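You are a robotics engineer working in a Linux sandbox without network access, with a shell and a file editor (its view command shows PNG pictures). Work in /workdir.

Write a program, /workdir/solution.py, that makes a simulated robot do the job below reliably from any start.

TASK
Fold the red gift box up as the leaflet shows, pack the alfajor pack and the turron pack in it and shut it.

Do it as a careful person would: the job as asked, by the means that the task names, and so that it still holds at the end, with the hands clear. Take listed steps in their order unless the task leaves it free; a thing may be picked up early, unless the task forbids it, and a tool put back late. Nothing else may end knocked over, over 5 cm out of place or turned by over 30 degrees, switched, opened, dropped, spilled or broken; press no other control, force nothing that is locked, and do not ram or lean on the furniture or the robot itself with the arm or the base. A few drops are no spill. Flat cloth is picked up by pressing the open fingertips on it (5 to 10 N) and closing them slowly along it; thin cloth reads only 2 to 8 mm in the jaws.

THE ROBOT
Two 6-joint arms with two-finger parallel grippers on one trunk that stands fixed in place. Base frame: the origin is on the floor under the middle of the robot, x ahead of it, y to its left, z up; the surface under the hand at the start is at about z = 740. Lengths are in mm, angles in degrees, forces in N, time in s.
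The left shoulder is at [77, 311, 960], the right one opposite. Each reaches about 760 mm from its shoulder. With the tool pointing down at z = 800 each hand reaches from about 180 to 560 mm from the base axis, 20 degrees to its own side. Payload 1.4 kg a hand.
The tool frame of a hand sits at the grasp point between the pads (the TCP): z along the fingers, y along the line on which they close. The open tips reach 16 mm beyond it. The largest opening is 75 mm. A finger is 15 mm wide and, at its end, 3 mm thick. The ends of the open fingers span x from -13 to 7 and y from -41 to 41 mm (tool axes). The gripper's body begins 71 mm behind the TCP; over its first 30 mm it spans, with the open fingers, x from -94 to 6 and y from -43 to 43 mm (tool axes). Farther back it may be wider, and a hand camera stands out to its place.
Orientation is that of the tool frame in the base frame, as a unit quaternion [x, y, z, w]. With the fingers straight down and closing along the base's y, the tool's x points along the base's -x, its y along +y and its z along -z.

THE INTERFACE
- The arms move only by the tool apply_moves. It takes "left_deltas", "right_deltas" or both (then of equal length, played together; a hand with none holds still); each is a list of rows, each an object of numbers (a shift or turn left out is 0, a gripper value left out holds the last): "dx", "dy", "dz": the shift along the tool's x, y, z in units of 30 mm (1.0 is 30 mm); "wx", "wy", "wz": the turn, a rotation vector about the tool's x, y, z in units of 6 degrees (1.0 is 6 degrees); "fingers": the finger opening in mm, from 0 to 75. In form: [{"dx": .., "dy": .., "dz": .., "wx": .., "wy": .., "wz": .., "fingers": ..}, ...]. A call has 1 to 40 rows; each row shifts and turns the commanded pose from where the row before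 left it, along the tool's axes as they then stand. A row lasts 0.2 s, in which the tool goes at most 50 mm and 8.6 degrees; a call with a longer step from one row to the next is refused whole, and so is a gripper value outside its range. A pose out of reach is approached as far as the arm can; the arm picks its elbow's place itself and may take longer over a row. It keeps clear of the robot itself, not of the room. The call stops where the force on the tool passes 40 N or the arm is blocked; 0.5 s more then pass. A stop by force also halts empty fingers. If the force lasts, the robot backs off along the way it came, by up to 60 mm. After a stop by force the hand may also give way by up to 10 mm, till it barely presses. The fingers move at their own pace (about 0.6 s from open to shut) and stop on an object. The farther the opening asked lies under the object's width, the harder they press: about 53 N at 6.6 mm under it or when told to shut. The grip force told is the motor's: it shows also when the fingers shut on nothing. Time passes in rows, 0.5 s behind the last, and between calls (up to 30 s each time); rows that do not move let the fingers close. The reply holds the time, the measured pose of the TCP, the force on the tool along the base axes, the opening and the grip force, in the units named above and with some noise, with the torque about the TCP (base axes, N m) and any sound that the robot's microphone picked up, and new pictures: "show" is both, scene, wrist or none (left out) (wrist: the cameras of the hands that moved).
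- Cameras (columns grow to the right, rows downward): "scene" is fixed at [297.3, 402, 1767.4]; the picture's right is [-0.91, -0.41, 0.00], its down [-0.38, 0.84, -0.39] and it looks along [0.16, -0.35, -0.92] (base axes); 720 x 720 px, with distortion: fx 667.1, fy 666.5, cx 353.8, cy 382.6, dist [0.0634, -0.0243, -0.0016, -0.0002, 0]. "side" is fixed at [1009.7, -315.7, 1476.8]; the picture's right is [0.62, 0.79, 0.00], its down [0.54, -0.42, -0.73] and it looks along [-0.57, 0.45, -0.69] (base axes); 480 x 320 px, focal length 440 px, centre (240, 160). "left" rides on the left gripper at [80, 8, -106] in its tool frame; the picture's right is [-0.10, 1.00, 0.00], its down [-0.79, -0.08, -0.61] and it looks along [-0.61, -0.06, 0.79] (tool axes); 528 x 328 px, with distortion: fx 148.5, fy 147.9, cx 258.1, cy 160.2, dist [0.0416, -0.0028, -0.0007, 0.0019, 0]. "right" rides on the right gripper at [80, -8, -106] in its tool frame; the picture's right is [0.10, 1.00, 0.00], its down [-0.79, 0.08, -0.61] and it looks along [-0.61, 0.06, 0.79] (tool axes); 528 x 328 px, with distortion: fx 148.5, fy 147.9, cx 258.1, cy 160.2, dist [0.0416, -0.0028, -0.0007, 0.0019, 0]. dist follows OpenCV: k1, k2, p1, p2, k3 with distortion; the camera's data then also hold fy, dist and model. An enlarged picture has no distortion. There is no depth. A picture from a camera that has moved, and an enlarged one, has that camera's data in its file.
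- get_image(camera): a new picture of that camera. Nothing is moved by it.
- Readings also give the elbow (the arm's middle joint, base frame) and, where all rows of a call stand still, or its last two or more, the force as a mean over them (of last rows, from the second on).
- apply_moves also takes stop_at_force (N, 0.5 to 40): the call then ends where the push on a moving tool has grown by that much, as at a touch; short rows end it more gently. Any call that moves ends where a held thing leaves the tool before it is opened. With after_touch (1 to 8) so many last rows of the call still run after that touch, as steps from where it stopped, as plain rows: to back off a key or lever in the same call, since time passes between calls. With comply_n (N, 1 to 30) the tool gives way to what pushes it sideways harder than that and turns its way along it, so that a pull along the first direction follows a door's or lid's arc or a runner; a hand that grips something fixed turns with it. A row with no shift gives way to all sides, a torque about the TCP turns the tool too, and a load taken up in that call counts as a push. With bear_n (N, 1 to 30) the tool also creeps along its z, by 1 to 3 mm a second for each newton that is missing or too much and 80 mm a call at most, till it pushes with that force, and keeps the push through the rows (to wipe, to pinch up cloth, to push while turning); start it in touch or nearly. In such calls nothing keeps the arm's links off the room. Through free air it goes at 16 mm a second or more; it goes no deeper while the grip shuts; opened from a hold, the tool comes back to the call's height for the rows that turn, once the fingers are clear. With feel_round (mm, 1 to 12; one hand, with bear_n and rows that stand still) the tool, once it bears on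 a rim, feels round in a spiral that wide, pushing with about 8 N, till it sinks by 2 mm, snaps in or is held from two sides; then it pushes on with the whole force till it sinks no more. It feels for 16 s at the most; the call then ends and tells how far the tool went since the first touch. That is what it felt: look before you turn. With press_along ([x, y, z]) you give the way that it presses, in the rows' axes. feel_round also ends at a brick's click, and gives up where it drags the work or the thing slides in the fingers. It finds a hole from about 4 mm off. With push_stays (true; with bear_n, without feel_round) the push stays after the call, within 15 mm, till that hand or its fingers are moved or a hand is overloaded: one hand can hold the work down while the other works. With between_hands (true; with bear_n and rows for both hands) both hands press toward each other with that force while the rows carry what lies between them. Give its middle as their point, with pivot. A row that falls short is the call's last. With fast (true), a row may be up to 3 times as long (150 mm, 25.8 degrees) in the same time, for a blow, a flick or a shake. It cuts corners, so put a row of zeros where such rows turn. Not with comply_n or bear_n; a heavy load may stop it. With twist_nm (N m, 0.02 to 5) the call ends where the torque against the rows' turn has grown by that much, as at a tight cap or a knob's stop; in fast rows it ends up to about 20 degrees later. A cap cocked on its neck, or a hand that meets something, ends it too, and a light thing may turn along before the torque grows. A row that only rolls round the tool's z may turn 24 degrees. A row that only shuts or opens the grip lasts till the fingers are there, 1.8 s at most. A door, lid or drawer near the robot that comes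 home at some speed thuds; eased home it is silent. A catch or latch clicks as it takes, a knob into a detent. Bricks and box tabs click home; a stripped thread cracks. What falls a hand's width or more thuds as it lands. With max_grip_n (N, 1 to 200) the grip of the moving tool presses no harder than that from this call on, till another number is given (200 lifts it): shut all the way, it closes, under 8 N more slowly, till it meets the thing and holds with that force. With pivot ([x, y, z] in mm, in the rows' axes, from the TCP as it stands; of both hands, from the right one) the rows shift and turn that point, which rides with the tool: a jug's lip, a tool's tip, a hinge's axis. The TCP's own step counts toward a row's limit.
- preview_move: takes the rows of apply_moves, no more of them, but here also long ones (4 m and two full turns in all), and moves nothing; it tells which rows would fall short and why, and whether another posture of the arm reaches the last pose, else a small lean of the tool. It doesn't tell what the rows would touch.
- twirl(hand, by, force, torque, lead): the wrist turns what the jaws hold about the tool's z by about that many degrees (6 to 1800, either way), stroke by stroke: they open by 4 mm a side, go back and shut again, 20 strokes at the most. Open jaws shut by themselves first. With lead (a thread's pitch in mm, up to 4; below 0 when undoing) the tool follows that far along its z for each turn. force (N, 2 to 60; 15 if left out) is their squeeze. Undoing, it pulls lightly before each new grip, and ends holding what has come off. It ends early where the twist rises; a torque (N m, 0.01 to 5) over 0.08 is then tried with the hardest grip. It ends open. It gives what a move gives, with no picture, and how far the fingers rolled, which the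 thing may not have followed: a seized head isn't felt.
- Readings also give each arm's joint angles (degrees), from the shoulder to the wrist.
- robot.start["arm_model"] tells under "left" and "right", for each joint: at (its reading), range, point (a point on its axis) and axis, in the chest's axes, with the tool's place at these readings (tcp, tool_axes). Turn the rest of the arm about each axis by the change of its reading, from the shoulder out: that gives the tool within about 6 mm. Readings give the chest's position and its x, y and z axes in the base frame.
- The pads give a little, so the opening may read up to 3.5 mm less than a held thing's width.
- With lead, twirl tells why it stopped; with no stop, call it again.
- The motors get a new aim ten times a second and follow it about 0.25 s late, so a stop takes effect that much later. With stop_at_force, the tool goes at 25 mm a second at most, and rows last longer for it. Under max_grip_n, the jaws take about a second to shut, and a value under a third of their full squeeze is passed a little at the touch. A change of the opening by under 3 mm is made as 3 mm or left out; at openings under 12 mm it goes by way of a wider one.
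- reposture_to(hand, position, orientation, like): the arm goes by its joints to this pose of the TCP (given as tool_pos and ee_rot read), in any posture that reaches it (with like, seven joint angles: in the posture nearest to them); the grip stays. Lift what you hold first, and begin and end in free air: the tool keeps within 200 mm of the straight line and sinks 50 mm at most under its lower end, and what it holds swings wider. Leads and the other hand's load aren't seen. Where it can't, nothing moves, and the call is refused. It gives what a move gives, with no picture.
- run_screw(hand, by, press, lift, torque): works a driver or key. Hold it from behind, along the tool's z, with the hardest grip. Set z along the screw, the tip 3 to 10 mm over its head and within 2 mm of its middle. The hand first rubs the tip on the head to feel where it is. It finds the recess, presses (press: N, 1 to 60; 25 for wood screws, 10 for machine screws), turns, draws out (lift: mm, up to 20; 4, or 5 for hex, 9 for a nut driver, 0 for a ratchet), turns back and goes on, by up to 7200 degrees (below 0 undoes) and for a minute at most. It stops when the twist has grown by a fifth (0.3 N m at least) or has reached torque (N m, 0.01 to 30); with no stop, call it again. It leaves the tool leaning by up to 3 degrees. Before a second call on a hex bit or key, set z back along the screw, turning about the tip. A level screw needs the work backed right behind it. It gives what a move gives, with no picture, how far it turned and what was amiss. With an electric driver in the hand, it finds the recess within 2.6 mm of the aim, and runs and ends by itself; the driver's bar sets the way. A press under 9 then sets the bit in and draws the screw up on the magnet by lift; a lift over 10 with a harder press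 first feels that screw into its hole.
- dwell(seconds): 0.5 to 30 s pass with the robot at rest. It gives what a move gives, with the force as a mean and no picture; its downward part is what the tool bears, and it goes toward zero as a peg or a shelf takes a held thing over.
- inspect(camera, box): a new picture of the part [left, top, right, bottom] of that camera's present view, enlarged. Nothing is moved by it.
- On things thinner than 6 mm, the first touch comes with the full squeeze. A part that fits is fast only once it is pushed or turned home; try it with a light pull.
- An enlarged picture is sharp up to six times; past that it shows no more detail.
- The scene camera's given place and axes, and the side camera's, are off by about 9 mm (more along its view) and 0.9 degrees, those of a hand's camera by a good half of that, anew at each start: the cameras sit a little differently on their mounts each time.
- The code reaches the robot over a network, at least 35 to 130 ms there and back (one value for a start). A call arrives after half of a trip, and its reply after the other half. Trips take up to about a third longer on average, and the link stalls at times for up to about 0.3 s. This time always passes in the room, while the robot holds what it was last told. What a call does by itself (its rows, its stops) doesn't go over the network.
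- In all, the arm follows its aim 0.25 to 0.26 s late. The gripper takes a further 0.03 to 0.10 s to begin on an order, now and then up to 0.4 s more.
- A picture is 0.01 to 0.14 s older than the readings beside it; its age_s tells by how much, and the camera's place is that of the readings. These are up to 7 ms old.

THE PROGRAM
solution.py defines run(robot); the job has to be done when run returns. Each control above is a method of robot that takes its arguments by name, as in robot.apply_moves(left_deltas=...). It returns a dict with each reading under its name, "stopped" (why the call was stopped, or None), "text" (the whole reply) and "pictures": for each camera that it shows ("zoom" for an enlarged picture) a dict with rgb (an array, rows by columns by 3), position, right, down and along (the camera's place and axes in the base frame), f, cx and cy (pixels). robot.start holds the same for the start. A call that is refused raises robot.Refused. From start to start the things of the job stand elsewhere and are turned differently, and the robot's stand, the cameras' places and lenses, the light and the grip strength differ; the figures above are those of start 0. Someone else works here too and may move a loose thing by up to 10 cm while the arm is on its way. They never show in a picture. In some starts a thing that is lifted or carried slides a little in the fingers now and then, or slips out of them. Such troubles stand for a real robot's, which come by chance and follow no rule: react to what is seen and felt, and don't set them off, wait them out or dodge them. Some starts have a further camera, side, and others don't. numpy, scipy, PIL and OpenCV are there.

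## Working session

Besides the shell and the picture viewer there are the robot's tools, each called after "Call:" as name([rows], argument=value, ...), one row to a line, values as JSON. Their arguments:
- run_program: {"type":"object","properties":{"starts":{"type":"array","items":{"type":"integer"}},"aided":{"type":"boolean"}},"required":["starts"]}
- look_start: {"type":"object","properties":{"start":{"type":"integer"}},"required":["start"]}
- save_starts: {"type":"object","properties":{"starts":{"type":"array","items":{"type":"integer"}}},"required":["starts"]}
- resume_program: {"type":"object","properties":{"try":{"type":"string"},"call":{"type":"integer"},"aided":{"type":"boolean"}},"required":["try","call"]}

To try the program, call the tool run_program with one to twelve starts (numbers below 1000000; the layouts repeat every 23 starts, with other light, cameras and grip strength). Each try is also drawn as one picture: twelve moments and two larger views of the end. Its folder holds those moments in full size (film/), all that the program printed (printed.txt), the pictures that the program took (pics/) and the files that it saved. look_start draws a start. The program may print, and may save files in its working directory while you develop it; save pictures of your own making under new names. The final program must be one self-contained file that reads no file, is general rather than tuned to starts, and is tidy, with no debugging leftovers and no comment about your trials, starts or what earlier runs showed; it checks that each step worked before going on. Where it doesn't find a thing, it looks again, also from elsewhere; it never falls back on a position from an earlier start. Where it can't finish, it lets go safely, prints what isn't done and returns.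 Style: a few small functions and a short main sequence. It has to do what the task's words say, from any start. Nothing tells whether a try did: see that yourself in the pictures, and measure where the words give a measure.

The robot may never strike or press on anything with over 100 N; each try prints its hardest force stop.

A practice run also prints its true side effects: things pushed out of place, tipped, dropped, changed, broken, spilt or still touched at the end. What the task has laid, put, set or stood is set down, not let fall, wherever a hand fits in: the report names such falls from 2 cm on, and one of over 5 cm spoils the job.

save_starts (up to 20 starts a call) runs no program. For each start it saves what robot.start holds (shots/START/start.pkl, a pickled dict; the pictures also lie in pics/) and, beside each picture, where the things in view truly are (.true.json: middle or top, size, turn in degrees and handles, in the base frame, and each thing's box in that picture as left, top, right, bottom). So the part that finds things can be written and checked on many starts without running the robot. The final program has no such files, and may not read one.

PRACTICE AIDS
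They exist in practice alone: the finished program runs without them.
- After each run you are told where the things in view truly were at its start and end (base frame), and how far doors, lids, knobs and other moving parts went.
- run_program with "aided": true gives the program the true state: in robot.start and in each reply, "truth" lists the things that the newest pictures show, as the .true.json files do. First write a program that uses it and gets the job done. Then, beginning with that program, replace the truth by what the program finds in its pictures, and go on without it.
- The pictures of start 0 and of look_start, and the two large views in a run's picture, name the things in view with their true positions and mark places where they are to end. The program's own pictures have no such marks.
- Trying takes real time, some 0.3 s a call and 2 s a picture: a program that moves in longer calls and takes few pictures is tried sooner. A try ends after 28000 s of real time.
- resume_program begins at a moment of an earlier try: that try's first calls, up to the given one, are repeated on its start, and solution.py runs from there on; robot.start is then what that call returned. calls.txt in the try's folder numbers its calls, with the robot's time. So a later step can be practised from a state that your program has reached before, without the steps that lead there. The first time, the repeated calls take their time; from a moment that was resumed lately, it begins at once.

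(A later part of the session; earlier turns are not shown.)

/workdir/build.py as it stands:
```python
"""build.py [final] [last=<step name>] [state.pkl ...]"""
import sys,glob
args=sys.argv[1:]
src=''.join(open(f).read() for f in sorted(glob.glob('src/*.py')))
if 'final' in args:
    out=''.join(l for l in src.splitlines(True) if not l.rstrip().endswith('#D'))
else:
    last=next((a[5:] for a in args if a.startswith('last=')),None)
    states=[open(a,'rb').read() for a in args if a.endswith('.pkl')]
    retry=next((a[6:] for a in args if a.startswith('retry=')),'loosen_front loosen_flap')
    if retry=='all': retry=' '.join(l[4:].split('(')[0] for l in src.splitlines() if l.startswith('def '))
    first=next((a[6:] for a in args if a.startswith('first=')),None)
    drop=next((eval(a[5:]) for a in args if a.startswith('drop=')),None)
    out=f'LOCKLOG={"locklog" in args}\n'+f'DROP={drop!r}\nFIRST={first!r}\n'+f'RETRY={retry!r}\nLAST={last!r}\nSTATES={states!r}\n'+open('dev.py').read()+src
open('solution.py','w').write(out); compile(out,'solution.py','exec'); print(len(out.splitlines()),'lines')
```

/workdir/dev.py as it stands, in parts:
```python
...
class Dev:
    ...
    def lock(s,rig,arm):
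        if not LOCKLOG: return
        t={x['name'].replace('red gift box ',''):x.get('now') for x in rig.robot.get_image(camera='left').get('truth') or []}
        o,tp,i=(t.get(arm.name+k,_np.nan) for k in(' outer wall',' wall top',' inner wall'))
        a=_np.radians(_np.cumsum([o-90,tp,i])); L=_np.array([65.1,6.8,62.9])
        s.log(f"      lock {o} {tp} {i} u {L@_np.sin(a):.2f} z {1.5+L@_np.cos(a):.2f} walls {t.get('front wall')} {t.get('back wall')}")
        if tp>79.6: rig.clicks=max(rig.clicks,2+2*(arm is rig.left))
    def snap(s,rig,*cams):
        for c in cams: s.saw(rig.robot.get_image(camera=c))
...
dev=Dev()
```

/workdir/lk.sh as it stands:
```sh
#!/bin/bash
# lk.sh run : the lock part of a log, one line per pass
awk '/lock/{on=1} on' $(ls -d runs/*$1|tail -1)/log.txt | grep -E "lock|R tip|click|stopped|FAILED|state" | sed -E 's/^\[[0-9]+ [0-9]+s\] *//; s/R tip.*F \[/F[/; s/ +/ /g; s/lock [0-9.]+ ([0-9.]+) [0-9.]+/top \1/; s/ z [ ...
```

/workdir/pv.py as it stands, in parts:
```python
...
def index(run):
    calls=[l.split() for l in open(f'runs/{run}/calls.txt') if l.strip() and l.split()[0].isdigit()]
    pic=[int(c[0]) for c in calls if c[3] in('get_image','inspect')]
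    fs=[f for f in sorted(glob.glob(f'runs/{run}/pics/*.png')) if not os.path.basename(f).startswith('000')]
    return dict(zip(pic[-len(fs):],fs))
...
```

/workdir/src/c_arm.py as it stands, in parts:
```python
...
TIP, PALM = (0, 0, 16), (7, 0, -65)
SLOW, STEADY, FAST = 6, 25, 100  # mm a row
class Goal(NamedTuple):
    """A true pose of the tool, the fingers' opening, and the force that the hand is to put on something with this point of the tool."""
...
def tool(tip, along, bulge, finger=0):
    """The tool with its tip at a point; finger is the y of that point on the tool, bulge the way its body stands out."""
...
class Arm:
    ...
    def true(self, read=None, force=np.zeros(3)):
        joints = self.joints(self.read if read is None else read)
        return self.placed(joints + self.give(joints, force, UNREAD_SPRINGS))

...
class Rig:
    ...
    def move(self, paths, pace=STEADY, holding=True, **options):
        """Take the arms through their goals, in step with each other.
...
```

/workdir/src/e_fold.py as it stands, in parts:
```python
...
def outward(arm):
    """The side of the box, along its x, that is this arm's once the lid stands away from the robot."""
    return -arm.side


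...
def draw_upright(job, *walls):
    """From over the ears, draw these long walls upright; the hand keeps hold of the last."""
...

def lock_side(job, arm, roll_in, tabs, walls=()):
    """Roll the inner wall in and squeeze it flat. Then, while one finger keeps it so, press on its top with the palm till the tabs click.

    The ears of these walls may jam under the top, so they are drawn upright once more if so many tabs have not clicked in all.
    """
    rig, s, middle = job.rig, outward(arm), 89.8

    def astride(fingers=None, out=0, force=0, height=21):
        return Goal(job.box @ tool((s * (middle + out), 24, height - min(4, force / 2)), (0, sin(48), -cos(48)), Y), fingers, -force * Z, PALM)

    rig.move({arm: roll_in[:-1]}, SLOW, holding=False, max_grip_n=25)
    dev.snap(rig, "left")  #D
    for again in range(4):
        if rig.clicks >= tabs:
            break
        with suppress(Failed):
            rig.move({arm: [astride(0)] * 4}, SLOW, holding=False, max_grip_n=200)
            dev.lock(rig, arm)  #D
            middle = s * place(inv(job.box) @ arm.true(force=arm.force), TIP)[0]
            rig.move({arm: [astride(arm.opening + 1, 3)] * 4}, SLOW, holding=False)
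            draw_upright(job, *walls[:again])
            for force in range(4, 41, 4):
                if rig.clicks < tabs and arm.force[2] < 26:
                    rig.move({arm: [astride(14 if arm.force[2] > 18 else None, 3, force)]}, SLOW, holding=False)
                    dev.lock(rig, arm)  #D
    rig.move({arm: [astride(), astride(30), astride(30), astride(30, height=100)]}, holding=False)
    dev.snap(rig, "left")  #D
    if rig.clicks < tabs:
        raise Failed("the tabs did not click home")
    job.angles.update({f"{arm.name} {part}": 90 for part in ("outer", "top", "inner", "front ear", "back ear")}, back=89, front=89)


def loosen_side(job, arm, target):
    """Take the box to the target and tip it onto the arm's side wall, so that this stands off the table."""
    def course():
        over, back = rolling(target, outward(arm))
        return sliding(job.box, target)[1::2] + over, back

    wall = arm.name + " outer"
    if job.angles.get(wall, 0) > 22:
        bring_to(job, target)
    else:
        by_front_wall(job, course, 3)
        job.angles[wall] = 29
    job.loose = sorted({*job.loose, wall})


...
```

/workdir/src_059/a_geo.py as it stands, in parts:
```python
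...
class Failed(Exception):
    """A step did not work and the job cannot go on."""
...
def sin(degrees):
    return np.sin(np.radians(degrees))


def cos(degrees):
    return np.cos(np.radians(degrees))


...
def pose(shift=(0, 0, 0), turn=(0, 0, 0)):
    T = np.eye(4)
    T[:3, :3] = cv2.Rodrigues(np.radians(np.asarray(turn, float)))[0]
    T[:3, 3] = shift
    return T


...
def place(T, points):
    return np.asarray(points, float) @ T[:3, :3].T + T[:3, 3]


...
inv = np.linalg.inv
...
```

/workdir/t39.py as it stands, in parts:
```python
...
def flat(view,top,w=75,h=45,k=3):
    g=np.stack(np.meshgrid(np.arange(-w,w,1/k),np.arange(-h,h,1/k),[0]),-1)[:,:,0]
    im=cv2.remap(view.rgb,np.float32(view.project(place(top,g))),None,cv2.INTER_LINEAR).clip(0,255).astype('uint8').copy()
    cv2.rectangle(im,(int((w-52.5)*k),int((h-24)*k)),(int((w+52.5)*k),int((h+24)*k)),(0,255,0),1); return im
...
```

Call:
resume_program(try="058_start97", call=197, aided=true)

```text
start 97: the program ran to its end; ended at 455 s after 98 calls; force stops 0; side effects: sweet box left back ear is still touched; picture: runs/070_start97/film.png
truly, at the start (base frame, mm): red gift box middle [436.0, 165.0, 741.0], turned -73.0 degrees; alfajor pack middle [379.0, -212.0, 758.0], turned -73.0 degrees; red gift box inside top [439.0, 166.0, 743.0], turned -73.0 degrees; turron pack middle [464.0, -186.0, 758.0], turned -73.0 degrees; red gift box front wall middle [348.0, 139.0, 741.0], turned to 0.0 degrees (shut 90.0, open 0.0); red gift box right front ear middle [382.0, 28.0, 741.0], turned to -0.0 degrees (shut 90.0, open 0.0); red gift box left front ear middle [316.0, 251.0, 741.0], turned to -0.0 degrees (shut 90.0, open 0.0); red gift box right outer wall middle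 [471.0, 44.0, 741.0], turned to -0.0 degrees (shut 90.0, open 0.0); red gift box left outer wall middle [400.0, 286.0, 741.0], turned to -0.0 degrees (shut 90.0, open 0.0); red gift box right wall top middle [482.0, 10.0, 741.0], turned to 0.0 degrees (shut 90.0, open 0.0); red gift box left wall top middle [389.0, 320.0, 741.0], turned to 0.0 degrees (shut 90.0, open 0.0); red gift box back wall middle [523.0, 191.0, 741.0], turned to -0.0 degrees (shut 90.0, open 0.0); red gift box right inner wall middle [492.0, -24.0, 741.0], turned to 0.0 degrees (shut 90.0, open 0.0); red gift box left inner wall middle [379.0, 354.0, 741.0], turned to 0.0 degrees (shut 90.0, open 0.0); red gift box right back ear middle [555.0, 79.0, 741.0], turned to 0.0 degrees (shut 90.0, open 0.0); red gift box left back ear middle [489.0, 302.0, 741.0], turned to 0.0 degrees (shut 90.0, open 0.0)
truly, at the end (base frame, mm): red gift box middle [423.0, 141.0, 742.0], turned -86.0 degrees; alfajor pack middle [379.0, -212.0, 758.0], turned -73.0 degrees; red gift box inside top [427.0, 142.0, 743.0], turned -86.0 degrees; turron pack middle [464.0, -177.0, 758.0], turned -73.0 degrees; red gift box right wall top middle [430.0, 49.0, 809.0], turned to 52.6 degrees (shut 90.0, open 0.0); red gift box right lid wing middle [489.0, 40.0, 865.0], turned to -1.9 degrees (shut 90.0, open 0.0); red gift box left back ear middle [449.0, 239.0, 772.0], turned to 78.6 degrees (shut 90.0, open 0.0); red gift box right inner wall middle [428.0, 74.0, 789.0], turned to 82.6 degrees (shut 90.0, open 0.0); red gift box right outer wall middle [430.0, 47.0, 774.0], turned to 87.7 degrees (shut 90.0, open 0.0); red gift box left lid wing middle [473.0, 252.0, 864.0], turned to -0.7 degrees (shut 90.0,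 open 0.0); red gift box back wall middle [481.0, 146.0, 774.0], turned to 91.4 degrees (shut 90.0, open 0.0); red gift box lid middle [480.0, 146.0, 864.0], turned to -1.1 degrees (shut 90.0, open 0.0); red gift box right back ear middle [462.0, 54.0, 772.0], turned to 89.4 degrees (shut 90.0, open 0.0); red gift box left front ear middle [377.0, 233.0, 777.0], turned to 78.4 degrees (shut 90.0, open 0.0); red gift box right front ear middle [391.0, 48.0, 777.0], turned to 89.0 degrees (shut 90.0, open 0.0); red gift box left outer wall middle [414.0, 267.0, 742.0], turned to 0.4 degrees (shut 90.0, open 0.0)
truly, parts that move: red gift box front wall turns from 90 (shut) to 0 (open) degrees: 0 at the start, 0 to 92.3 on the way, 91.3 at the end; red gift box right front ear turns from 90 (shut) to 0 (open) degrees: -0 at the start, -0 to 109 on the way, 89 at the end; red gift box left front ear turns from 90 (shut) to 0 (open) degrees: -0 at the start, -0 to 85.5 on the way, 78.4 at the end; red gift box right outer wall turns from 90 (shut) to 0 (open) degrees: -0 at the start, -0 to 95.3 on the way, 87.7 at the end; red gift box left outer wall turns from 90 (shut) to 0 (open) degrees: -0 at the start, -0 to 0.6 on the way, 0.4 at the end; red gift box right wall top turns from 90 (shut) to 0 (open) degrees: 0 at the start, 0 to 71.8 on the way, 52.6 at the end; red gift box left wall top turns from 90 (shut) to 0 (open) degrees: 0 at the start, -0.3 to 0 on the way, -0.3 at the end; red gift box back wall turns from 90 (shut) to 0 (open) degrees: -0 at the start, -0 to 92.3 on the way, 91.4 at the end
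Stopped while close_right_side: the tabs did not click home. Not done: close_right_side.
```

```bash
cd /workdir && ./lk.sh 070_start97
```

```text
top 67.8 u 6.30 walls 82.7 91.3 
F[-0.5 0.3 0.8] w 9.2 g 3 
F[-1.6 -0.7 6.7] w 9.2 g 3 top 67.9 u 6.41 walls 82.7 91.3 
F[-3.4 -3.8 14.2] w 9.5 g 5 top 68.3 u 6.43 walls 82.7 91.3 
F[-2. 0.9 18.6] w 9.2 g 3 top 69.0 u 6.35 walls 82.8 91.3 
F[-5.6 -2.6 24.7] w 14.6 g 1 top 71.2 u 12.43 walls 82.7 91.3 
F[-5.1 -2. 27.7] w 14.3 g 1 top 71.3 u 12.44 walls 82.7 91.3 
F[-0.6 -0.2 0.6] w 8.4 g 60 top 69.4 u 6.37 walls 82.8 91.3 
F[0.7 0.7 0.3] w 9.2 g 3 
F[0.1 0.2 7. ] w 9.2 g 3 top 67.9 u 6.31 walls 91.3 91.3 
F[-5. -2.1 16.7] w 9.5 g 4 top 68.0 u 6.52 walls 91.3 91.3 
F[-2.4 -0.3 20.1] w 9.5 g 3 top 68.5 u 6.55 walls 91.3 91.3 
F[-5.8 -1.4 21.4] w 14.0 g 0 top 71.0 u 12.32 walls 91.3 82.7 
F[-4.5 -2.4 27.3] w 14.0 g 2 top 71.1 u 12.32 walls 91.3 82.7 
F[ 0.2 -1.2 -0.2] w 8.4 g 60 top 69.6 u 6.26 walls 91.3 82.8 
F[-0.4 0.6 -0.7] w 9.2 g 4 
F[-1.1 -0.8 7.3] w 9.5 g 3 top 67.1 u 6.27 walls 91.2 91.3 
F[-3.3 -1.6 17.9] w 9.5 g 3 top 67.8 u 6.41 walls 91.2 91.3 
F[-5.4 -3.6 20.4] w 9.5 g 4 top 68.4 u 6.43 walls 91.2 91.3 
F[-4.3 -0.5 21.6] w 14.6 g 0 top 71.3 u 12.55 walls 82.7 91.3 
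F[-5.4 -2.3 27.8] w 14.6 g 0 top 71.8 u 12.67 walls 82.7 91.3 
F[-1.8 -1.5 0. ] w 8.4 g 60 top 68.7 u 6.34 walls 82.8 91.3 
F[-1. 0.7 -0.2] w 9.5 g 3 
F[-0.7 1.1 6.5] w 9.5 g 4 top 67.7 u 6.41 walls None 91.3 
F[-5.3 -2.3 16.9] w 9.5 g 3 top 68.0 u 6.31 walls None 91.3 
F[-2.6 -1.1 19. ] w 9.5 g 3 top 68.4 u 6.32 walls None 91.3 
F[-3.1 -0.6 22.1] w 14.6 g 1 top 71.2 u 12.65 walls None 91.3 
F[-3.5 -0.7 25.1] w 14.3 g 0 top 71.7 u 12.55 walls None 91.3 
F[-4.1 -3.5 27.5] w 13.7 g 12 top 71.2 u 12.54 walls None 91.3 
F[ 0.3 -0.8 0.1] w 29.7 g 0 FAILED close_right_side the tabs did not click home 
```

```bash
cd /workdir && cat > /tmp/e.py <<'EOF'
s=open('src/e_fold.py').read()
a=s.index('def lock_side'); b=s.index('def loosen_side')
s=s[:a]+'''def lock_side(job, arm, roll_in, tabs, walls=()):
    """Roll the inner wall in and squeeze it flat. Then, with a light grip, press on its top with the palm till so many tabs have clicked in all.

    The palm is tilted toward the sloping top, which would only wedge under a level one. The ears of these walls may jam under the top,
    so they are drawn upright once more if need be.
    """
    rig, s = job.rig, outward(arm)

    def astride(fingers=None, tilt=0, force=0, height=21):
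        level = tool((0, 24, height - 33 - min(4, force / 2)), (0, sin(48), -cos(48)), Y)
        return Goal(job.box @ pose((s * 89.8, 0, 33), s * tilt * Y) @ level, fingers, -force * Z, PALM)

    rig.move({arm: roll_in[:-1]}, SLOW, holding=False, max_grip_n=25)
    dev.snap(rig, "left")  #D
    for again, tilt in enumerate((7, 5, 7, 3)):
        if rig.clicks >= tabs:
            break
        with suppress(Failed):
            rig.move({arm: [astride(0)] * 4}, SLOW, holding=False, max_grip_n=200)
            dev.lock(rig, arm)  #D
            job.box = job.box @ pose((place(inv(job.box) @ arm.true(force=arm.force), TIP)[0] - s * 89.8) * X)
            rig.move({arm: [astride(15, tilt)] * 3}, SLOW, holding=False)
            rig.move({arm: [astride(0, tilt)] * 3}, SLOW, holding=False, max_grip_n=5)
            dev.lock(rig, arm)  #D
            draw_upright(job, *walls[:again])
            for force in range(4, 41, 4):
                if rig.clicks < tabs and arm.force[2] < 26:
                    rig.move({arm: [astride(None, tilt, force)]}, SLOW, holding=False)
                    dev.lock(rig, arm)  #D
    rig.move({arm: [astride(), astride(30), astride(30), astride(30, height=100)]}, holding=False, max_grip_n=200)
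    dev.snap(rig, "left")  #D
    if rig.clicks < tabs:
        raise Failed("the tabs did not click home")
    job.angles.update({f"{arm.name} {part}": 90 for part in ("outer", "top", "inner", "front ear", "back ear")}, back=89, front=89)


'''+s[b:]
open('src/e_fold.py','w').write(s)
EOF
python3 /tmp/e.py; python3 build.py runs/058_start97/state_close_right_side.pkl last=close_right_side locklog
```

```text
1713 lines
```

Call:
resume_program(try="058_start97", call=197, aided=true)

```text
start 97: the program ran to its end; ended at 458 s after 100 calls; force stops 0; side effects: sweet box left back ear is still touched; picture: runs/071_start97/film.png
truly, at the start (base frame, mm): red gift box middle [436.0, 165.0, 741.0], turned -73.0 degrees; alfajor pack middle [379.0, -212.0, 758.0], turned -73.0 degrees; red gift box inside top [439.0, 166.0, 743.0], turned -73.0 degrees; turron pack middle [464.0, -186.0, 758.0], turned -73.0 degrees; red gift box front wall middle [348.0, 139.0, 741.0], turned to 0.0 degrees (shut 90.0, open 0.0); red gift box right front ear middle [382.0, 28.0, 741.0], turned to -0.0 degrees (shut 90.0, open 0.0); red gift box left front ear middle [316.0, 251.0, 741.0], turned to -0.0 degrees (shut 90.0, open 0.0); red gift box right outer wall middle [471.0, 44.0, 741.0], turned to -0.0 degrees (shut 90.0, open 0.0); red gift box left outer wall middle [400.0, 286.0, 741.0], turned to -0.0 degrees (shut 90.0, open 0.0); red gift box right wall top middle [482.0, 10.0, 741.0], turned to 0.0 degrees (shut 90.0, open 0.0); red gift box left wall top middle [389.0, 320.0, 741.0], turned to 0.0 degrees (shut 90.0, open 0.0); red gift box back wall middle [523.0, 191.0, 741.0], turned to -0.0 degrees (shut 90.0, open 0.0); red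 gift box right inner wall middle [492.0, -24.0, 741.0], turned to 0.0 degrees (shut 90.0, open 0.0); red gift box left inner wall middle [379.0, 354.0, 741.0], turned to 0.0 degrees (shut 90.0, open 0.0); red gift box right back ear middle [555.0, 79.0, 741.0], turned to 0.0 degrees (shut 90.0, open 0.0); red gift box left back ear middle [489.0, 302.0, 741.0], turned to 0.0 degrees (shut 90.0, open 0.0)
truly, at the end (base frame, mm): red gift box middle [422.0, 137.0, 742.0], turned -86.0 degrees; alfajor pack middle [379.0, -212.0, 758.0], turned -73.0 degrees; red gift box inside top [426.0, 137.0, 743.0], turned -86.0 degrees; turron pack middle [464.0, -177.0, 758.0], turned -73.0 degrees; red gift box right wall top middle [428.0, 45.0, 810.0], turned to 54.4 degrees (shut 90.0, open 0.0); red gift box right lid wing middle [487.0, 35.0, 866.0], turned to -1.8 degrees (shut 90.0, open 0.0); red gift box left back ear middle [448.0, 235.0, 772.0], turned to 76.7 degrees (shut 90.0, open 0.0); red gift box right inner wall middle [426.0, 69.0, 788.0], turned to 84.6 degrees (shut 90.0, open 0.0); red gift box right outer wall middle [428.0, 43.0, 775.0], turned to 88.2 degrees (shut 90.0, open 0.0); red gift box left lid wing middle [472.0, 247.0, 864.0], turned to -0.8 degrees (shut 90.0, open 0.0); red gift box back wall middle [480.0, 141.0, 775.0], turned to 91.4 degrees (shut 90.0, open 0.0); red gift box lid middle [479.0, 141.0, 864.0], turned to -1.3 degrees (shut 90.0, open 0.0); red gift box right back ear middle [460.0, 49.0, 773.0], turned to 89.5 degrees (shut 90.0, open 0.0); red gift box left front ear middle [376.0, 229.0, 777.0], turned to 78.4 degrees (shut 90.0, open 0.0); red gift box right front ear middle [389.0, 44.0, 778.0], turned to 89.1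 degrees (shut 90.0, open 0.0); red gift box left outer wall middle [413.0, 262.0, 742.0], turned to 0.5 degrees (shut 90.0, open 0.0)
truly, parts that move: red gift box front wall turns from 90 (shut) to 0 (open) degrees: 0 at the start, 0 to 92.3 on the way, 91.3 at the end; red gift box right front ear turns from 90 (shut) to 0 (open) degrees: -0 at the start, -0 to 109.9 on the way, 89.1 at the end; red gift box left front ear turns from 90 (shut) to 0 (open) degrees: -0 at the start, -0 to 84.8 on the way, 78.4 at the end; red gift box right outer wall turns from 90 (shut) to 0 (open) degrees: -0 at the start, -0 to 95.6 on the way, 88.2 at the end; red gift box left outer wall turns from 90 (shut) to 0 (open) degrees: -0 at the start, -0 to 0.6 on the way, 0.5 at the end; red gift box right wall top turns from 90 (shut) to 0 (open) degrees: 0 at the start, 0 to 72.2 on the way, 54.4 at the end; red gift box left wall top turns from 90 (shut) to 0 (open) degrees: 0 at the start, -0.3 to 0 on the way, -0.2 at the end; red gift box back wall turns from 90 (shut) to 0 (open) degrees: -0 at the start, -0 to 92.3 on the way, 91.4 at the end
Stopped while close_right_side: the tabs did not click home. Not done: close_right_side.
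```

```bash
cd /workdir && ./lk.sh 071_start97
```

```text
top 68.3 u 6.32 walls 82.7 91.3 
F[0.8 1.3 0.2] w 14.8 g 2 
F[2. 2.7 1.4] w 12.6 g 5 top 68.4 u 9.60 walls 82.7 91.3 
F[-2.2 -1.9 6.1] w 12.3 g 5 top 68.5 u 9.27 walls 82.7 91.3 
F[-2.1 0.5 14.8] w 12.6 g 6 top 69.0 u 9.62 walls 82.7 91.3 
F[-3.7 -3. 23.1] w 12.6 g 7 top 69.7 u 9.43 walls 82.8 91.3 
F[-4.3 -2.4 24.6] w 12.9 g 8 top 69.8 u 9.44 walls 82.8 91.3 
F[-2.1 1.2 25. ] w 12.9 g 7 top 69.8 u 9.43 walls 82.8 91.3 
F[-8.1 -2.2 27.6] w 12.9 g 7 top 69.9 u 9.43 walls 82.8 91.3 
F[ 1.6 0.5 -0.6] w 8.4 g 60 top 70.4 u 6.29 walls 82.9 91.3 
F[ 0.8 0. -0.6] w 13.4 g 2 
F[-0.1 1.4 -0.3] w 10.4 g 9 top 68.5 u 7.10 walls 82.7 91.3 
F[-2.1 -2.9 7.9] w 10.9 g 7 top 67.7 u 7.28 walls 91.3 91.2 
F[-6.3 -3.2 15.9] w 10.9 g 7 top 68.3 u 7.31 walls 91.3 91.2 
F[-5.4 -4.3 21.2] w 10.6 g 7 top 68.9 u 7.11 walls 91.3 91.2 
F[-1.4 -1.6 26.4] w 10.6 g 7 top 69.4 u 7.45 walls 91.3 91.2 
F[-0.2 -1.1 0.7] w 8.4 g 60 top 72.2 u 6.25 walls 91.2 91.1 
F[0.9 0.6 0.7] w 13.4 g 4 
F[0.2 1. 0.5] w 13.4 g 4 top 66.6 u 10.50 walls 91.3 82.3 
F[-3.1 -2.9 10.7] w 12.0 g 9 top 65.1 u 8.91 walls 91.2 91.3 
F[-6.7 -8. 21.1] w 12.0 g 10 top 69.5 u 8.78 walls None 91.3 
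F[-7.4 -6.6 25.6] w 11.8 g 9 top 69.6 u 8.77 walls None 91.3 
F[-8.3 -6.1 28.7] w 11.8 g 9 top 69.7 u 8.78 walls None 91.3 
F[-1.5 -2.7 1.2] w 8.4 g 60 top 70.2 u 6.29 walls None 91.3 
F[0. 0.3 1. ] w 16.0 g 1 
F[-0.2 0.1 -1.3] w 9.8 g 7 top 68.1 u 6.42 walls None 91.3 
F[-1.9 -1. 7.2] w 9.8 g 6 top 67.5 u 6.40 walls None 91.3 
F[ 0.4 0.1 15.6] w 9.8 g 6 top 68.0 u 6.30 walls None 91.3 
F[-5.3 -2.9 22.8] w 9.8 g 7 top 68.5 u 6.44 walls None 91.3 
F[-5.7 -3.8 28.5] w 9.8 g 6 top 69.1 u 6.35 walls None 91.3 
F[ 0.1 -0.7 0.2] w 29.7 g 0 FAILED close_right_side the tabs did not click home 
```

```bash
cd /workdir && cat > /tmp/e.py <<'EOF'
s=open('src/e_fold.py').read()
a=s.index('def lock_side'); b=s.index('def loosen_side')
s=s[:a]+'''def lock_side(job, arm, roll_in, tabs, walls=()):
    """Roll the inner wall in and squeeze it flat. Then ease the grip and press on its top with the palm till so many tabs have clicked in all.

    The ears of these walls may jam under the top, so they are drawn upright once more if need be.
    """
    rig, s = job.rig, outward(arm)

    def astride(fingers=None, out=0, force=0, height=21):
        return Goal(job.box @ tool((s * (89.8 + out), 24, height - min(4, force / 2)), (0, sin(48), -cos(48)), Y), fingers, -force * Z, PALM)

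    rig.move({arm: roll_in[:-1]}, SLOW, holding=False, max_grip_n=25)
    dev.snap(rig, "left")  #D
    for again in (0, 0, 1, 2, 1, 2):
        if rig.clicks >= tabs:
            break
        with suppress(Failed):
            rig.move({arm: [astride(0)] * 4}, SLOW, holding=False, max_grip_n=200)
            dev.lock(rig, arm)  #D
            job.box = job.box @ pose((place(inv(job.box) @ arm.true(force=arm.force), TIP)[0] - s * 89.8) * X)
            rig.move({arm: [astride(arm.opening + 1, 5)] * 4}, SLOW, holding=False)
            draw_upright(job, *walls[:again])
            for force in range(4, 41, 4):
                if rig.clicks < tabs and arm.force[2] < 29:
                    rig.move({arm: [astride(None, 5, force)]}, SLOW, holding=False)
                    dev.lock(rig, arm)  #D
    rig.move({arm: [astride(), astride(30), astride(30), astride(30, height=100)]}, holding=False)
    dev.snap(rig, "left")  #D
    if rig.clicks < tabs:
        raise Failed("the tabs did not click home")
    job.angles.update({f"{arm.name} {part}": 90 for part in ("outer", "top", "inner", "front ear", "back ear")}, back=89, front=89)


'''+s[b:]
open('src/e_fold.py','w').write(s)
EOF
python3 /tmp/e.py; python3 build.py locklog; rm -rf src_072; cp -r src src_072; cat ov.sh ends.sh
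```

```text
1709 lines
#!/bin/bash
# ov.sh <run no>: failures and sounds per start
for d in /workdir/runs/$1*; do echo "${d##*/}: $(grep -E "FAILED|!!| room |before end" $d/log.txt | grep -v "click, click" | sed -E 's/=== state before //; s/ call [0-9]+//; s/ \(the readings.*//; s/the commanded pose.*//; s/  +/ /g' | cut -c1-130 | tr '\n' ';')"; done
#!/bin/bash
for d in /workdir/runs/$1*; do echo "${d##*/}: $(grep truth $d/log.txt | tail -1 | sed -E 's/  +/ /g' | cut -c1-260)"; done
```

Call:
run_program(starts=[143,158,134,140,141,142,121,122,123,124,125,126], aided=true)

```text
start 143: the program ran to its end; ended at 690 s after 442 calls; force stops 0; side effects: none; picture: runs/072_start143/film.png
truly, at the start (base frame, mm): red gift box middle [436.0, 165.0, 741.0], turned -73.0 degrees; alfajor pack middle [378.0, -213.0, 758.0], turned -73.0 degrees; red gift box inside top [439.0, 166.0, 743.0], turned -73.0 degrees; turron pack middle [464.0, -186.0, 758.0], turned -73.0 degrees; red gift box front wall middle [348.0, 139.0, 741.0], turned to 0.0 degrees (shut 90.0, open 0.0); red gift box left front ear middle [316.0, 251.0, 741.0], turned to -0.0 degrees (shut 90.0, open 0.0); red gift box right front ear middle [382.0, 28.0, 741.0], turned to -0.0 degrees (shut 90.0, open 0.0); red gift box left outer wall middle [400.0, 286.0, 741.0], turned to -0.0 degrees (shut 90.0, open 0.0); red gift box right outer wall middle [471.0, 44.0, 741.0], turned to -0.0 degrees (shut 90.0, open 0.0); red gift box left wall top middle [390.0, 320.0, 741.0], turned to 0.0 degrees (shut 90.0, open 0.0); red gift box right wall top middle [482.0, 10.0, 741.0], turned to 0.0 degrees (shut 90.0, open 0.0); red gift box back wall middle [523.0, 191.0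, 741.0], turned to -0.0 degrees (shut 90.0, open 0.0); red gift box left inner wall middle [380.0, 354.0, 741.0], turned to 0.0 degrees (shut 90.0, open 0.0); red gift box right inner wall middle [492.0, -24.0, 741.0], turned to 0.0 degrees (shut 90.0, open 0.0); red gift box left back ear middle [489.0, 302.0, 741.0], turned to 0.0 degrees (shut 90.0, open 0.0); red gift box right back ear middle [555.0, 79.0, 741.0], turned to 0.0 degrees (shut 90.0, open 0.0)
truly, at the end (base frame, mm): red gift box middle [431.0, 68.0, 741.0], turned -87.0 degrees; alfajor pack middle [434.0, 100.0, 753.0], turned 3.0 degrees; red gift box inside top [435.0, 68.0, 743.0], turned -87.0 degrees; turron pack middle [437.0, 38.0, 753.0], turned -178.0 degrees; sweets board middle [422.0, -199.0, 744.0], turned -73.0 degrees; red gift box left wall top middle [427.0, 158.0, 807.0], turned to 81.9 degrees (shut 90.0, open 0.0); red gift box left front ear middle [393.0, 157.0, 773.0], turned to 89.5 degrees (shut 90.0, open 0.0); red gift box left outer wall middle [426.0, 162.0, 774.0], turned to 89.6 degrees (shut 90.0, open 0.0); red gift box left inner wall middle [427.0, 154.0, 775.0], turned to 97.4 degrees (shut 90.0, open 0.0); red gift box left lid wing middle [428.0, 150.0, 780.0], turned to 89.1 degrees (shut 90.0, open 0.0); red gift box left back ear middle [459.0, 160.0, 772.0], turned to 89.5 degrees (shut 90.0, open 0.0)
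truly, parts that move: red gift box front wall turns from 90 (shut) to 0 (open) degrees: 0 at the start, 0 to 141.2 on the way, 89.2 at the end; red gift box left front ear turns from 90 (shut) to 0 (open) degrees: -0 at the start, -13 to 135 on the way, 89.5 at the end; red gift box right front ear turns from 90 (shut) to 0 (open) degrees: -0 at the start, -13 to 136.3 on the way, 89.5 at the end; red gift box left outer wall turns from 90 (shut) to 0 (open) degrees: -0 at the start, -0 to 90.4 on the way, 89.6 at the end; red gift box right outer wall turns from 90 (shut) to 0 (open) degrees: -0 at the start, -0 to 93.9 on the way, 89.6 at the end; red gift box left wall top turns from 90 (shut) to 0 (open) degrees: 0 at the start, -0.2 to 98.2 on the way, 81.9 at the end; red gift box right wall top turns from 90 (shut) to 0 (open) degrees: 0 at the start, -0.1 to 98.8 on the way, 83.9 at the end; red gift box back wall turns from 90 (shut) to 0 (open) degrees: -0 at the start, -0.1 to 137.6 on the way, 91.2 at the end

start 158: the program ran to its end; ended at 724 s after 444 calls; force stops 0; side effects: none; picture: runs/072_start158/film.png
truly, at the start (base frame, mm): red gift box middle [448.0, 135.0, 741.0], turned -121.0 degrees; alfajor pack middle [521.0, -333.0, 758.0], turned -19.0 degrees; red gift box inside top [451.0, 133.0, 743.0], turned -121.0 degrees; turron pack middle [550.0, -247.0, 758.0], turned -19.0 degrees; red gift box right front ear middle [311.0, 80.0, 741.0], turned to -0.0 degrees (shut 90.0, open 0.0); red gift box front wall middle [369.0, 181.0, 741.0], turned to 0.0 degrees (shut 90.0, open 0.0); red gift box right outer wall middle [384.0, 26.0, 741.0], turned to -0.0 degrees (shut 90.0, open 0.0); red gift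 box right wall top middle [366.0, -5.0, 741.0], turned to 0.0 degrees (shut 90.0, open 0.0); red gift box right inner wall middle [348.0, -35.0, 741.0], turned to 0.0 degrees (shut 90.0, open 0.0); red gift box left front ear middle [429.0, 281.0, 741.0], turned to -0.0 degrees (shut 90.0, open 0.0); red gift box right back ear middle [467.0, -11.0, 741.0], turned to 0.0 degrees (shut 90.0, open 0.0); red gift box back wall middle [527.0, 88.0, 741.0], turned to -0.0 degrees (shut 90.0, open 0.0); red gift box left outer wall middle [512.0, 243.0, 741.0], turned to -0.0 degrees (shut 90.0, open 0.0); red gift box left wall top middle [530.0, 274.0, 741.0], turned to 0.0 degrees (shut 90.0, open 0.0); red gift box left back ear middle [585.0, 189.0, 741.0], turned to 0.0 degrees (shut 90.0, open 0.0); red gift box left inner wall middle [548.0, 304.0, 741.0], turned to 0.0 degrees (shut 90.0, open 0.0)
truly, at the end (base frame, mm): red gift box middle [419.0, 72.0, 741.0], turned -88.0 degrees; alfajor pack middle [421.0, 105.0, 753.0], turned 3.0 degrees; red gift box inside top [423.0, 72.0, 743.0], turned -88.0 degrees; turron pack middle [424.0, 41.0, 753.0], turned 2.0 degrees; red gift box left wall top middle [415.0, 162.0, 807.0], turned to 81.2 degrees (shut 90.0, open 0.0); red gift box left front ear middle [382.0, 161.0, 773.0], turned to 89.5 degrees (shut 90.0, open 0.0); red gift box left outer wall middle [415.0, 166.0, 774.0], turned to 89.6 degrees (shut 90.0, open 0.0); red gift box left inner wall middle [415.0, 158.0, 776.0], turned to 98.1 degrees (shut 90.0, open 0.0); red gift box left lid wing middle [416.0, 155.0, 780.0], turned to 89.1 degrees (shut 90.0, open 0.0); sweets board middle [535.0, -290.0, 744.0], turned -19.0 degrees; red gift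 box left back ear middle [447.0, 164.0, 772.0], turned to 89.5 degrees (shut 90.0, open 0.0)
truly, parts that move: red gift box right front ear turns from 90 (shut) to 0 (open) degrees: -0 at the start, -10.8 to 132.4 on the way, 89.5 at the end; red gift box front wall turns from 90 (shut) to 0 (open) degrees: 0 at the start, 0 to 140.1 on the way, 89.2 at the end; red gift box right outer wall turns from 90 (shut) to 0 (open) degrees: -0 at the start, -0.1 to 94.4 on the way, 89.6 at the end; red gift box right wall top turns from 90 (shut) to 0 (open) degrees: 0 at the start, -0.3 to 98.8 on the way, 81.4 at the end; red gift box right inner wall turns from 90 (shut) to 0 (open) degrees: 0 at the start, 0 to 110.6 on the way, 97.9 at the end; red gift box left front ear turns from 90 (shut) to 0 (open) degrees: -0 at the start, -10.8 to 132.2 on the way, 89.5 at the end; red gift box right back ear turns from 90 (shut) to 0 (open) degrees: 0 at the start, -6.9 to 131.1 on the way, 89.5 at the end; red gift box back wall turns from 90 (shut) to 0 (open) degrees: -0 at the start, -0.1 to 138.2 on the way, 91.2 at the end

start 134: the program ran to its end; ended at 607 s after 365 calls; force stops 0; side effects: none; picture: runs/072_start134/film.png
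truly, at the start (base frame, mm): red gift box middle [421.0, 186.0, 741.0], turned -58.0 degrees; alfajor pack middle [445.0, -225.0, 758.0], turned 129.0 degrees; red gift box inside top [425.0, 188.0, 743.0], turned -58.0 degrees; turron pack middle [375.0, -282.0, 758.0], turned 129.0 degrees; red gift box front wall middle [344.0, 137.0, 741.0], turned to 0.0 degrees (shut 90.0, open 0.0); red gift box left front ear middle [283.0, 237.0, 741.0], turned to -0.0 degrees (shut 90.0, open 0.0); red gift box right front ear middle [407.0, 39.0, 741.0], turned to -0.0 degrees (shut 90.0, open 0.0); red gift box left outer wall middle [355.0, 293.0, 741.0], turned to -0.0 degrees (shut 90.0, open 0.0); red gift box right outer wall middle [488.0, 79.0, 741.0], turned to -0.0 degrees (shut 90.0, open 0.0); red gift box left wall top middle [336.0, 323.0, 741.0], turned to 0.0 degrees (shut 90.0, open 0.0); red gift box right wall top middle [507.0, 49.0, 741.0], turned to 0.0 degrees (shut 90.0, open 0.0); red gift box back wall middle [499.0, 234.0, 741.0], turned to -0.0 degrees (shut 90.0, open 0.0); red gift box left inner wall middle [317.0, 353.0, 741.0], turned to 0.0 degrees (shut 90.0, open 0.0); red gift box right inner wall middle [526.0, 19.0, 741.0], turned to 0.0 degrees (shut 90.0, open 0.0); sweets board middle [410.0, -254.0, 744.0], turned 129.0 degrees; red gift box left back ear middle [436.0, 332.0, 741.0], turned to 0.0 degrees (shut 90.0, open 0.0)
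truly, at the end (base frame, mm): red gift box middle [429.0, 81.0, 741.0], turned -89.0 degrees; alfajor pack middle [432.0, 114.0, 753.0], turned -179.0 degrees; red gift box inside top [433.0, 81.0, 743.0], turned -89.0 degrees; turron pack middle [433.0, 48.0, 753.0], turned -179.0 degrees; sweets board middle [410.0, -254.0, 744.0], turned 129.0 degrees; red gift box left wall top middle [428.0, 171.0, 807.0], turned to 80.9 degrees (shut 90.0, open 0.0); red gift box left front ear middle [394.0, 170.0, 773.0], turned to 89.5 degrees (shut 90.0, open 0.0); red gift box left outer wall middle [428.0, 174.0, 774.0], turned to 89.6 degrees (shut 90.0, open 0.0); red gift box left inner wall middle [428.0, 167.0, 776.0], turned to 98.3 degrees (shut 90.0, open 0.0); red gift box left lid wing middle [428.0, 163.0, 780.0], turned to 89.1 degrees (shut 90.0, open 0.0)
truly, parts that move: red gift box front wall turns from 90 (shut) to 0 (open) degrees: 0 at the start, 0 to 139.4 on the way, 89.2 at the end; red gift box left front ear turns from 90 (shut) to 0 (open) degrees: -0 at the start, -9.3 to 137 on the way, 89.5 at the end; red gift box right front ear turns from 90 (shut) to 0 (open) degrees: -0 at the start, -9.3 to 134.6 on the way, 89.5 at the end; red gift box left outer wall turns from 90 (shut) to 0 (open) degrees: -0 at the start, -0 to 90.4 on the way, 89.6 at the end; red gift box right outer wall turns from 90 (shut) to 0 (open) degrees: -0 at the start, -0 to 94.4 on the way, 89.6 at the end; red gift box left wall top turns from 90 (shut) to 0 (open) degrees: 0 at the start, -0.2 to 98.3 on the way, 80.9 at the end; red gift box right wall top turns from 90 (shut) to 0 (open) degrees: 0 at the start, -0.1 to 98.1 on the way, 80.9 at the end; red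 gift box back wall turns from 90 (shut) to 0 (open) degrees: -0 at the start, -0.1 to 136.3 on the way, 91.2 at the end

start 140: the program ran to its end; ended at 651 s after 410 calls; force stops 0; side effects: none; picture: runs/072_start140/film.png
truly, at the start (base frame, mm): red gift box middle [469.0, 257.0, 741.0], turned -114.0 degrees; alfajor pack middle [450.0, -123.0, 758.0], turned 161.0 degrees; red gift box inside top [473.0, 255.0, 743.0], turned -114.0 degrees; turron pack middle [420.0, -208.0, 758.0], turned 161.0 degrees; red gift box right front ear middle [340.0, 188.0, 741.0], turned to -0.0 degrees (shut 90.0, open 0.0); red gift box front wall middle [386.0, 294.0, 741.0], turned to 0.0 degrees (shut 90.0, open 0.0); red gift box right outer wall middle [418.0, 142.0, 741.0], turned to -0.0 degrees (shut 90.0, open 0.0); red gift box right wall top middle [403.0, 109.0, 741.0], turned to 0.0 degrees (shut 90.0, open 0.0); red gift box right inner wall middle [389.0, 77.0, 741.0], turned to 0.0 degrees (shut 90.0, open 0.0); red gift box left front ear middle [435.0, 400.0, 741.0], turned to -0.0 degrees (shut 90.0, open 0.0); red gift box right back ear middle [504.0, 114.0, 741.0], turned to 0.0 degrees (shut 90.0, open 0.0); red gift box back wall middle [553.0, 220.0, 741.0], turned to -0.0 degrees (shut 90.0, open 0.0); red gift box left outer wall middle [521.0, 372.0, 741.0], turned to -0.0 degrees (shut 90.0, open 0.0); red gift box left wall top middle [535.0, 405.0, 741.0], turned to 0.0 degrees (shut 90.0, open 0.0); red gift box left back ear middle [599.0, 326.0, 741.0], turned to 0.0 degrees (shut 90.0, open 0.0); red gift box left inner wall middle [550.0, 437.0, 741.0], turned to 0.0 degrees (shut 90.0, open 0.0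)
truly, at the end (base frame, mm): red gift box middle [405.0, 71.0, 741.0], turned -87.0 degrees; alfajor pack middle [405.0, 104.0, 753.0], turned -178.0 degrees; red gift box inside top [409.0, 71.0, 743.0], turned -87.0 degrees; turron pack middle [409.0, 41.0, 753.0], turned -176.0 degrees; red gift box left wall top middle [401.0, 161.0, 807.0], turned to 80.7 degrees (shut 90.0, open 0.0); red gift box left front ear middle [368.0, 159.0, 773.0], turned to 89.5 degrees (shut 90.0, open 0.0); red gift box left outer wall middle [401.0, 164.0, 774.0], turned to 89.6 degrees (shut 90.0, open 0.0); red gift box left inner wall middle [401.0, 157.0, 776.0], turned to 98.6 degrees (shut 90.0, open 0.0); red gift box left lid wing middle [402.0, 153.0, 780.0], turned to 89.1 degrees (shut 90.0, open 0.0); red gift box left back ear middle [433.0, 162.0, 772.0], turned to 89.5 degrees (shut 90.0, open 0.0)
truly, parts that move: red gift box right front ear turns from 90 (shut) to 0 (open) degrees: -0 at the start, -10.3 to 134 on the way, 89.5 at the end; red gift box front wall turns from 90 (shut) to 0 (open) degrees: 0 at the start, 0 to 139.9 on the way, 89.2 at the end; red gift box right outer wall turns from 90 (shut) to 0 (open) degrees: -0 at the start, -0 to 94.2 on the way, 89.6 at the end; red gift box right wall top turns from 90 (shut) to 0 (open) degrees: 0 at the start, -0.3 to 99 on the way, 81.3 at the end; red gift box right inner wall turns from 90 (shut) to 0 (open) degrees: 0 at the start, -0.1 to 110 on the way, 98 at the end; red gift box left front ear turns from 90 (shut) to 0 (open) degrees: -0 at the start, -10.3 to 136.4 on the way, 89.5 at the end; red gift box right back ear turns from 90 (shut) to 0 (open) degrees: 0 at the start, -11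 to 131.9 on the way, 89.5 at the end; red gift box back wall turns from 90 (shut) to 0 (open) degrees: -0 at the start, -0 to 140.2 on the way, 91.2 at the end

start 141: the program ran to its end; ended at 682 s after 406 calls; force stops 0; side effects: none; picture: runs/072_start141/film.png
truly, at the start (base frame, mm): red gift box middle [480.0, 198.0, 741.0], turned -34.0 degrees; alfajor pack middle [366.0, -137.0, 758.0], turned -51.0 degrees; red gift box inside top [482.0, 202.0, 743.0], turned -34.0 degrees; turron pack middle [436.0, -81.0, 758.0], turned -51.0 degrees; red gift box left front ear middle [333.0, 188.0, 741.0], turned to -0.0 degrees (shut 90.0, open 0.0); red gift box left outer wall middle [375.0, 268.0, 741.0], turned to -0.0 degrees (shut 90.0, open 0.0); red gift box left wall top middle [345.0, 288.0, 741.0], turned to 0.0 degrees (shut 90.0, open 0.0); red gift box left inner wall middle [316.0, 308.0, 741.0], turned to 0.0 degrees (shut 90.0, open 0.0); red gift box front wall middle [429.0, 122.0, 741.0], turned to 0.0 degrees (shut 90.0, open 0.0); red gift box left back ear middle [433.0, 338.0, 741.0], turned to 0.0 degrees (shut 90.0, open 0.0); red gift box back wall middle [531.0, 275.0, 741.0], turned to -0.0 degrees (shut 90.0, open 0.0); red gift box right front ear middle [527.0, 59.0, 741.0], turned to -0.0 degrees (shut 90.0, open 0.0); red gift box left lid wing middle [493.0, 409.0, 741.0], turned to 0.0 degrees (shut 90.0, open 0.0); red gift box right outer wall middle [585.0, 128.0, 741.0], turned to -0.0 degrees (shut 90.0, open 0.0); red gift box lid middle [581.0, 349.0, 741.0], turned to -0.0 degrees (shut 90.0, open 0.0); red gift box right back ear middle [627.0, 209.0, 741.0], turned to 0.0 degrees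 (shut 90.0, open 0.0)
truly, at the end (base frame, mm): red gift box middle [425.0, 126.0, 741.0], turned -85.0 degrees; alfajor pack middle [427.0, 152.0, 753.0], turned 6.0 degrees; red gift box inside top [429.0, 126.0, 743.0], turned -85.0 degrees; turron pack middle [433.0, 92.0, 753.0], turned 6.0 degrees; red gift box left wall top middle [417.0, 216.0, 807.0], turned to 80.7 degrees (shut 90.0, open 0.0); red gift box left front ear middle [384.0, 212.0, 773.0], turned to 89.5 degrees (shut 90.0, open 0.0); red gift box left outer wall middle [416.0, 219.0, 774.0], turned to 89.6 degrees (shut 90.0, open 0.0); red gift box left inner wall middle [417.0, 212.0, 776.0], turned to 98.6 degrees (shut 90.0, open 0.0); red gift box left lid wing middle [418.0, 208.0, 780.0], turned to 89.1 degrees (shut 90.0, open 0.0); red gift box left back ear middle [448.0, 219.0, 772.0], turned to 89.5 degrees (shut 90.0, open 0.0); red gift box front wall middle [366.0, 120.0, 774.0], turned to 89.2 degrees (shut 90.0, open 0.0); red gift box tuck flap middle [369.0, 121.0, 773.0], turned to 88.5 degrees (shut 90.0, open 0.0); red gift box lid middle [425.0, 126.0, 804.0], turned to 91.1 degrees (shut 90.0, open 0.0)
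truly, parts that move: red gift box left front ear turns from 90 (shut) to 0 (open) degrees: -0 at the start, -7.3 to 138.5 on the way, 89.5 at the end; red gift box left outer wall turns from 90 (shut) to 0 (open) degrees: -0 at the start, -0 to 90.4 on the way, 89.6 at the end; red gift box left wall top turns from 90 (shut) to 0 (open) degrees: 0 at the start, -0.2 to 98.2 on the way, 80.7 at the end; red gift box left inner wall turns from 90 (shut) to 0 (open) degrees: 0 at the start, -0.1 to 108.8 on the way, 98.6 at the end; red gift box front wall turns from 90 (shut) to 0 (open) degrees: 0 at the start, 0 to 138.4 on the way, 89.2 at the end; red gift box left back ear turns from 90 (shut) to 0 (open) degrees: 0 at the start, -5.6 to 134 on the way, 89.5 at the end; red gift box back wall turns from 90 (shut) to 0 (open) degrees: -0 at the start, -0.1 to 137.6 on the way, 91.2 at the end; red gift box right front ear turns from 90 (shut) to 0 (open) degrees: -0 at the start, -7.3 to 135 on the way, 89.5 at the end

start 142: the program ran to its end; ended at 634 s after 388 calls; force stops 0; side effects: none; picture: runs/072_start142/film.png
truly, at the start (base frame, mm): red gift box middle [465.0, 211.0, 741.0], turned -8.0 degrees; alfajor pack middle [456.0, -183.0, 758.0], turned 44.0 degrees; red gift box inside top [465.0, 215.0, 743.0], turned -8.0 degrees; turron pack middle [394.0, -119.0, 758.0], turned 44.0 degrees; red gift box left front ear middle [337.0, 139.0, 741.0], turned to -0.0 degrees (shut 90.0, open 0.0); red gift box left wall top middle [305.0, 234.0, 741.0], turned to -0.0 degrees (shut 90.0, open 0.0); red gift box left outer wall middle [340.0, 229.0, 741.0], turned to -0.0 degrees (shut 90.0, open 0.0); red gift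 box left inner wall middle [270.0, 240.0, 741.0], turned to -0.0 degrees (shut 90.0, open 0.0); red gift box front wall middle [451.0, 121.0, 741.0], turned to 0.0 degrees (shut 90.0, open 0.0); red gift box left back ear middle [363.0, 317.0, 741.0], turned to 0.0 degrees (shut 90.0, open 0.0); red gift box back wall middle [478.0, 302.0, 741.0], turned to -0.0 degrees (shut 90.0, open 0.0); sweets board middle [425.0, -151.0, 744.0], turned 44.0 degrees; red gift box left lid wing middle [386.0, 406.0, 741.0], turned to 0.0 degrees (shut 90.0, open 0.0); red gift box right front ear middle [567.0, 105.0, 741.0], turned to -0.0 degrees (shut 90.0, open 0.0); red gift box right outer wall middle [589.0, 192.0, 741.0], turned to -0.0 degrees (shut 90.0, open 0.0); red gift box lid middle [491.0, 390.0, 741.0], turned to -0.0 degrees (shut 90.0, open 0.0)
truly, at the end (base frame, mm): red gift box middle [412.0, 82.0, 741.0], turned -87.0 degrees; alfajor pack middle [411.0, 116.0, 753.0], turned 3.0 degrees; red gift box inside top [416.0, 82.0, 743.0], turned -87.0 degrees; turron pack middle [417.0, 53.0, 753.0], turned 3.0 degrees; red gift box left wall top middle [407.0, 172.0, 807.0], turned to 80.7 degrees (shut 90.0, open 0.0); red gift box left front ear middle [374.0, 170.0, 773.0], turned to 89.5 degrees (shut 90.0, open 0.0); red gift box left outer wall middle [407.0, 175.0, 774.0], turned to 89.6 degrees (shut 90.0, open 0.0); red gift box left inner wall middle [407.0, 168.0, 776.0], turned to 98.6 degrees (shut 90.0, open 0.0); red gift box left lid wing middle [408.0, 164.0, 780.0], turned to 89.1 degrees (shut 90.0, open 0.0); red gift box left back ear middle [439.0, 173.0, 772.0], turned to 89.5 degrees (shut 90.0, open 0.0)
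truly, parts that move: red gift box left front ear turns from 90 (shut) to 0 (open) degrees: -0 at the start, -8.4 to 137.7 on the way, 89.5 at the end; red gift box left wall top turns from 90 (shut) to 0 (open) degrees: -0 at the start, -0.5 to 98.2 on the way, 80.7 at the end; red gift box left outer wall turns from 90 (shut) to 0 (open) degrees: -0 at the start, -0 to 90.4 on the way, 89.6 at the end; red gift box left inner wall turns from 90 (shut) to 0 (open) degrees: -0 at the start, -0.1 to 110.2 on the way, 98.6 at the end; red gift box front wall turns from 90 (shut) to 0 (open) degrees: 0 at the start, 0 to 139 on the way, 89.2 at the end; red gift box left back ear turns from 90 (shut) to 0 (open) degrees: 0 at the start, -7 to 130.6 on the way, 89.5 at the end; red gift box back wall turns from 90 (shut) to 0 (open) degrees: -0 at the start, -0.1 to 138.3 on the way, 91.2 at the end; red gift box left lid wing turns from 90 (shut) to 0 (open) degrees: 0 at the start, 0 to 131.9 on the way, 89.1 at the end

start 121: the program ran to its end; ended at 687 s after 440 calls; force stops 0; side effects: none; picture: runs/072_start121/film.png
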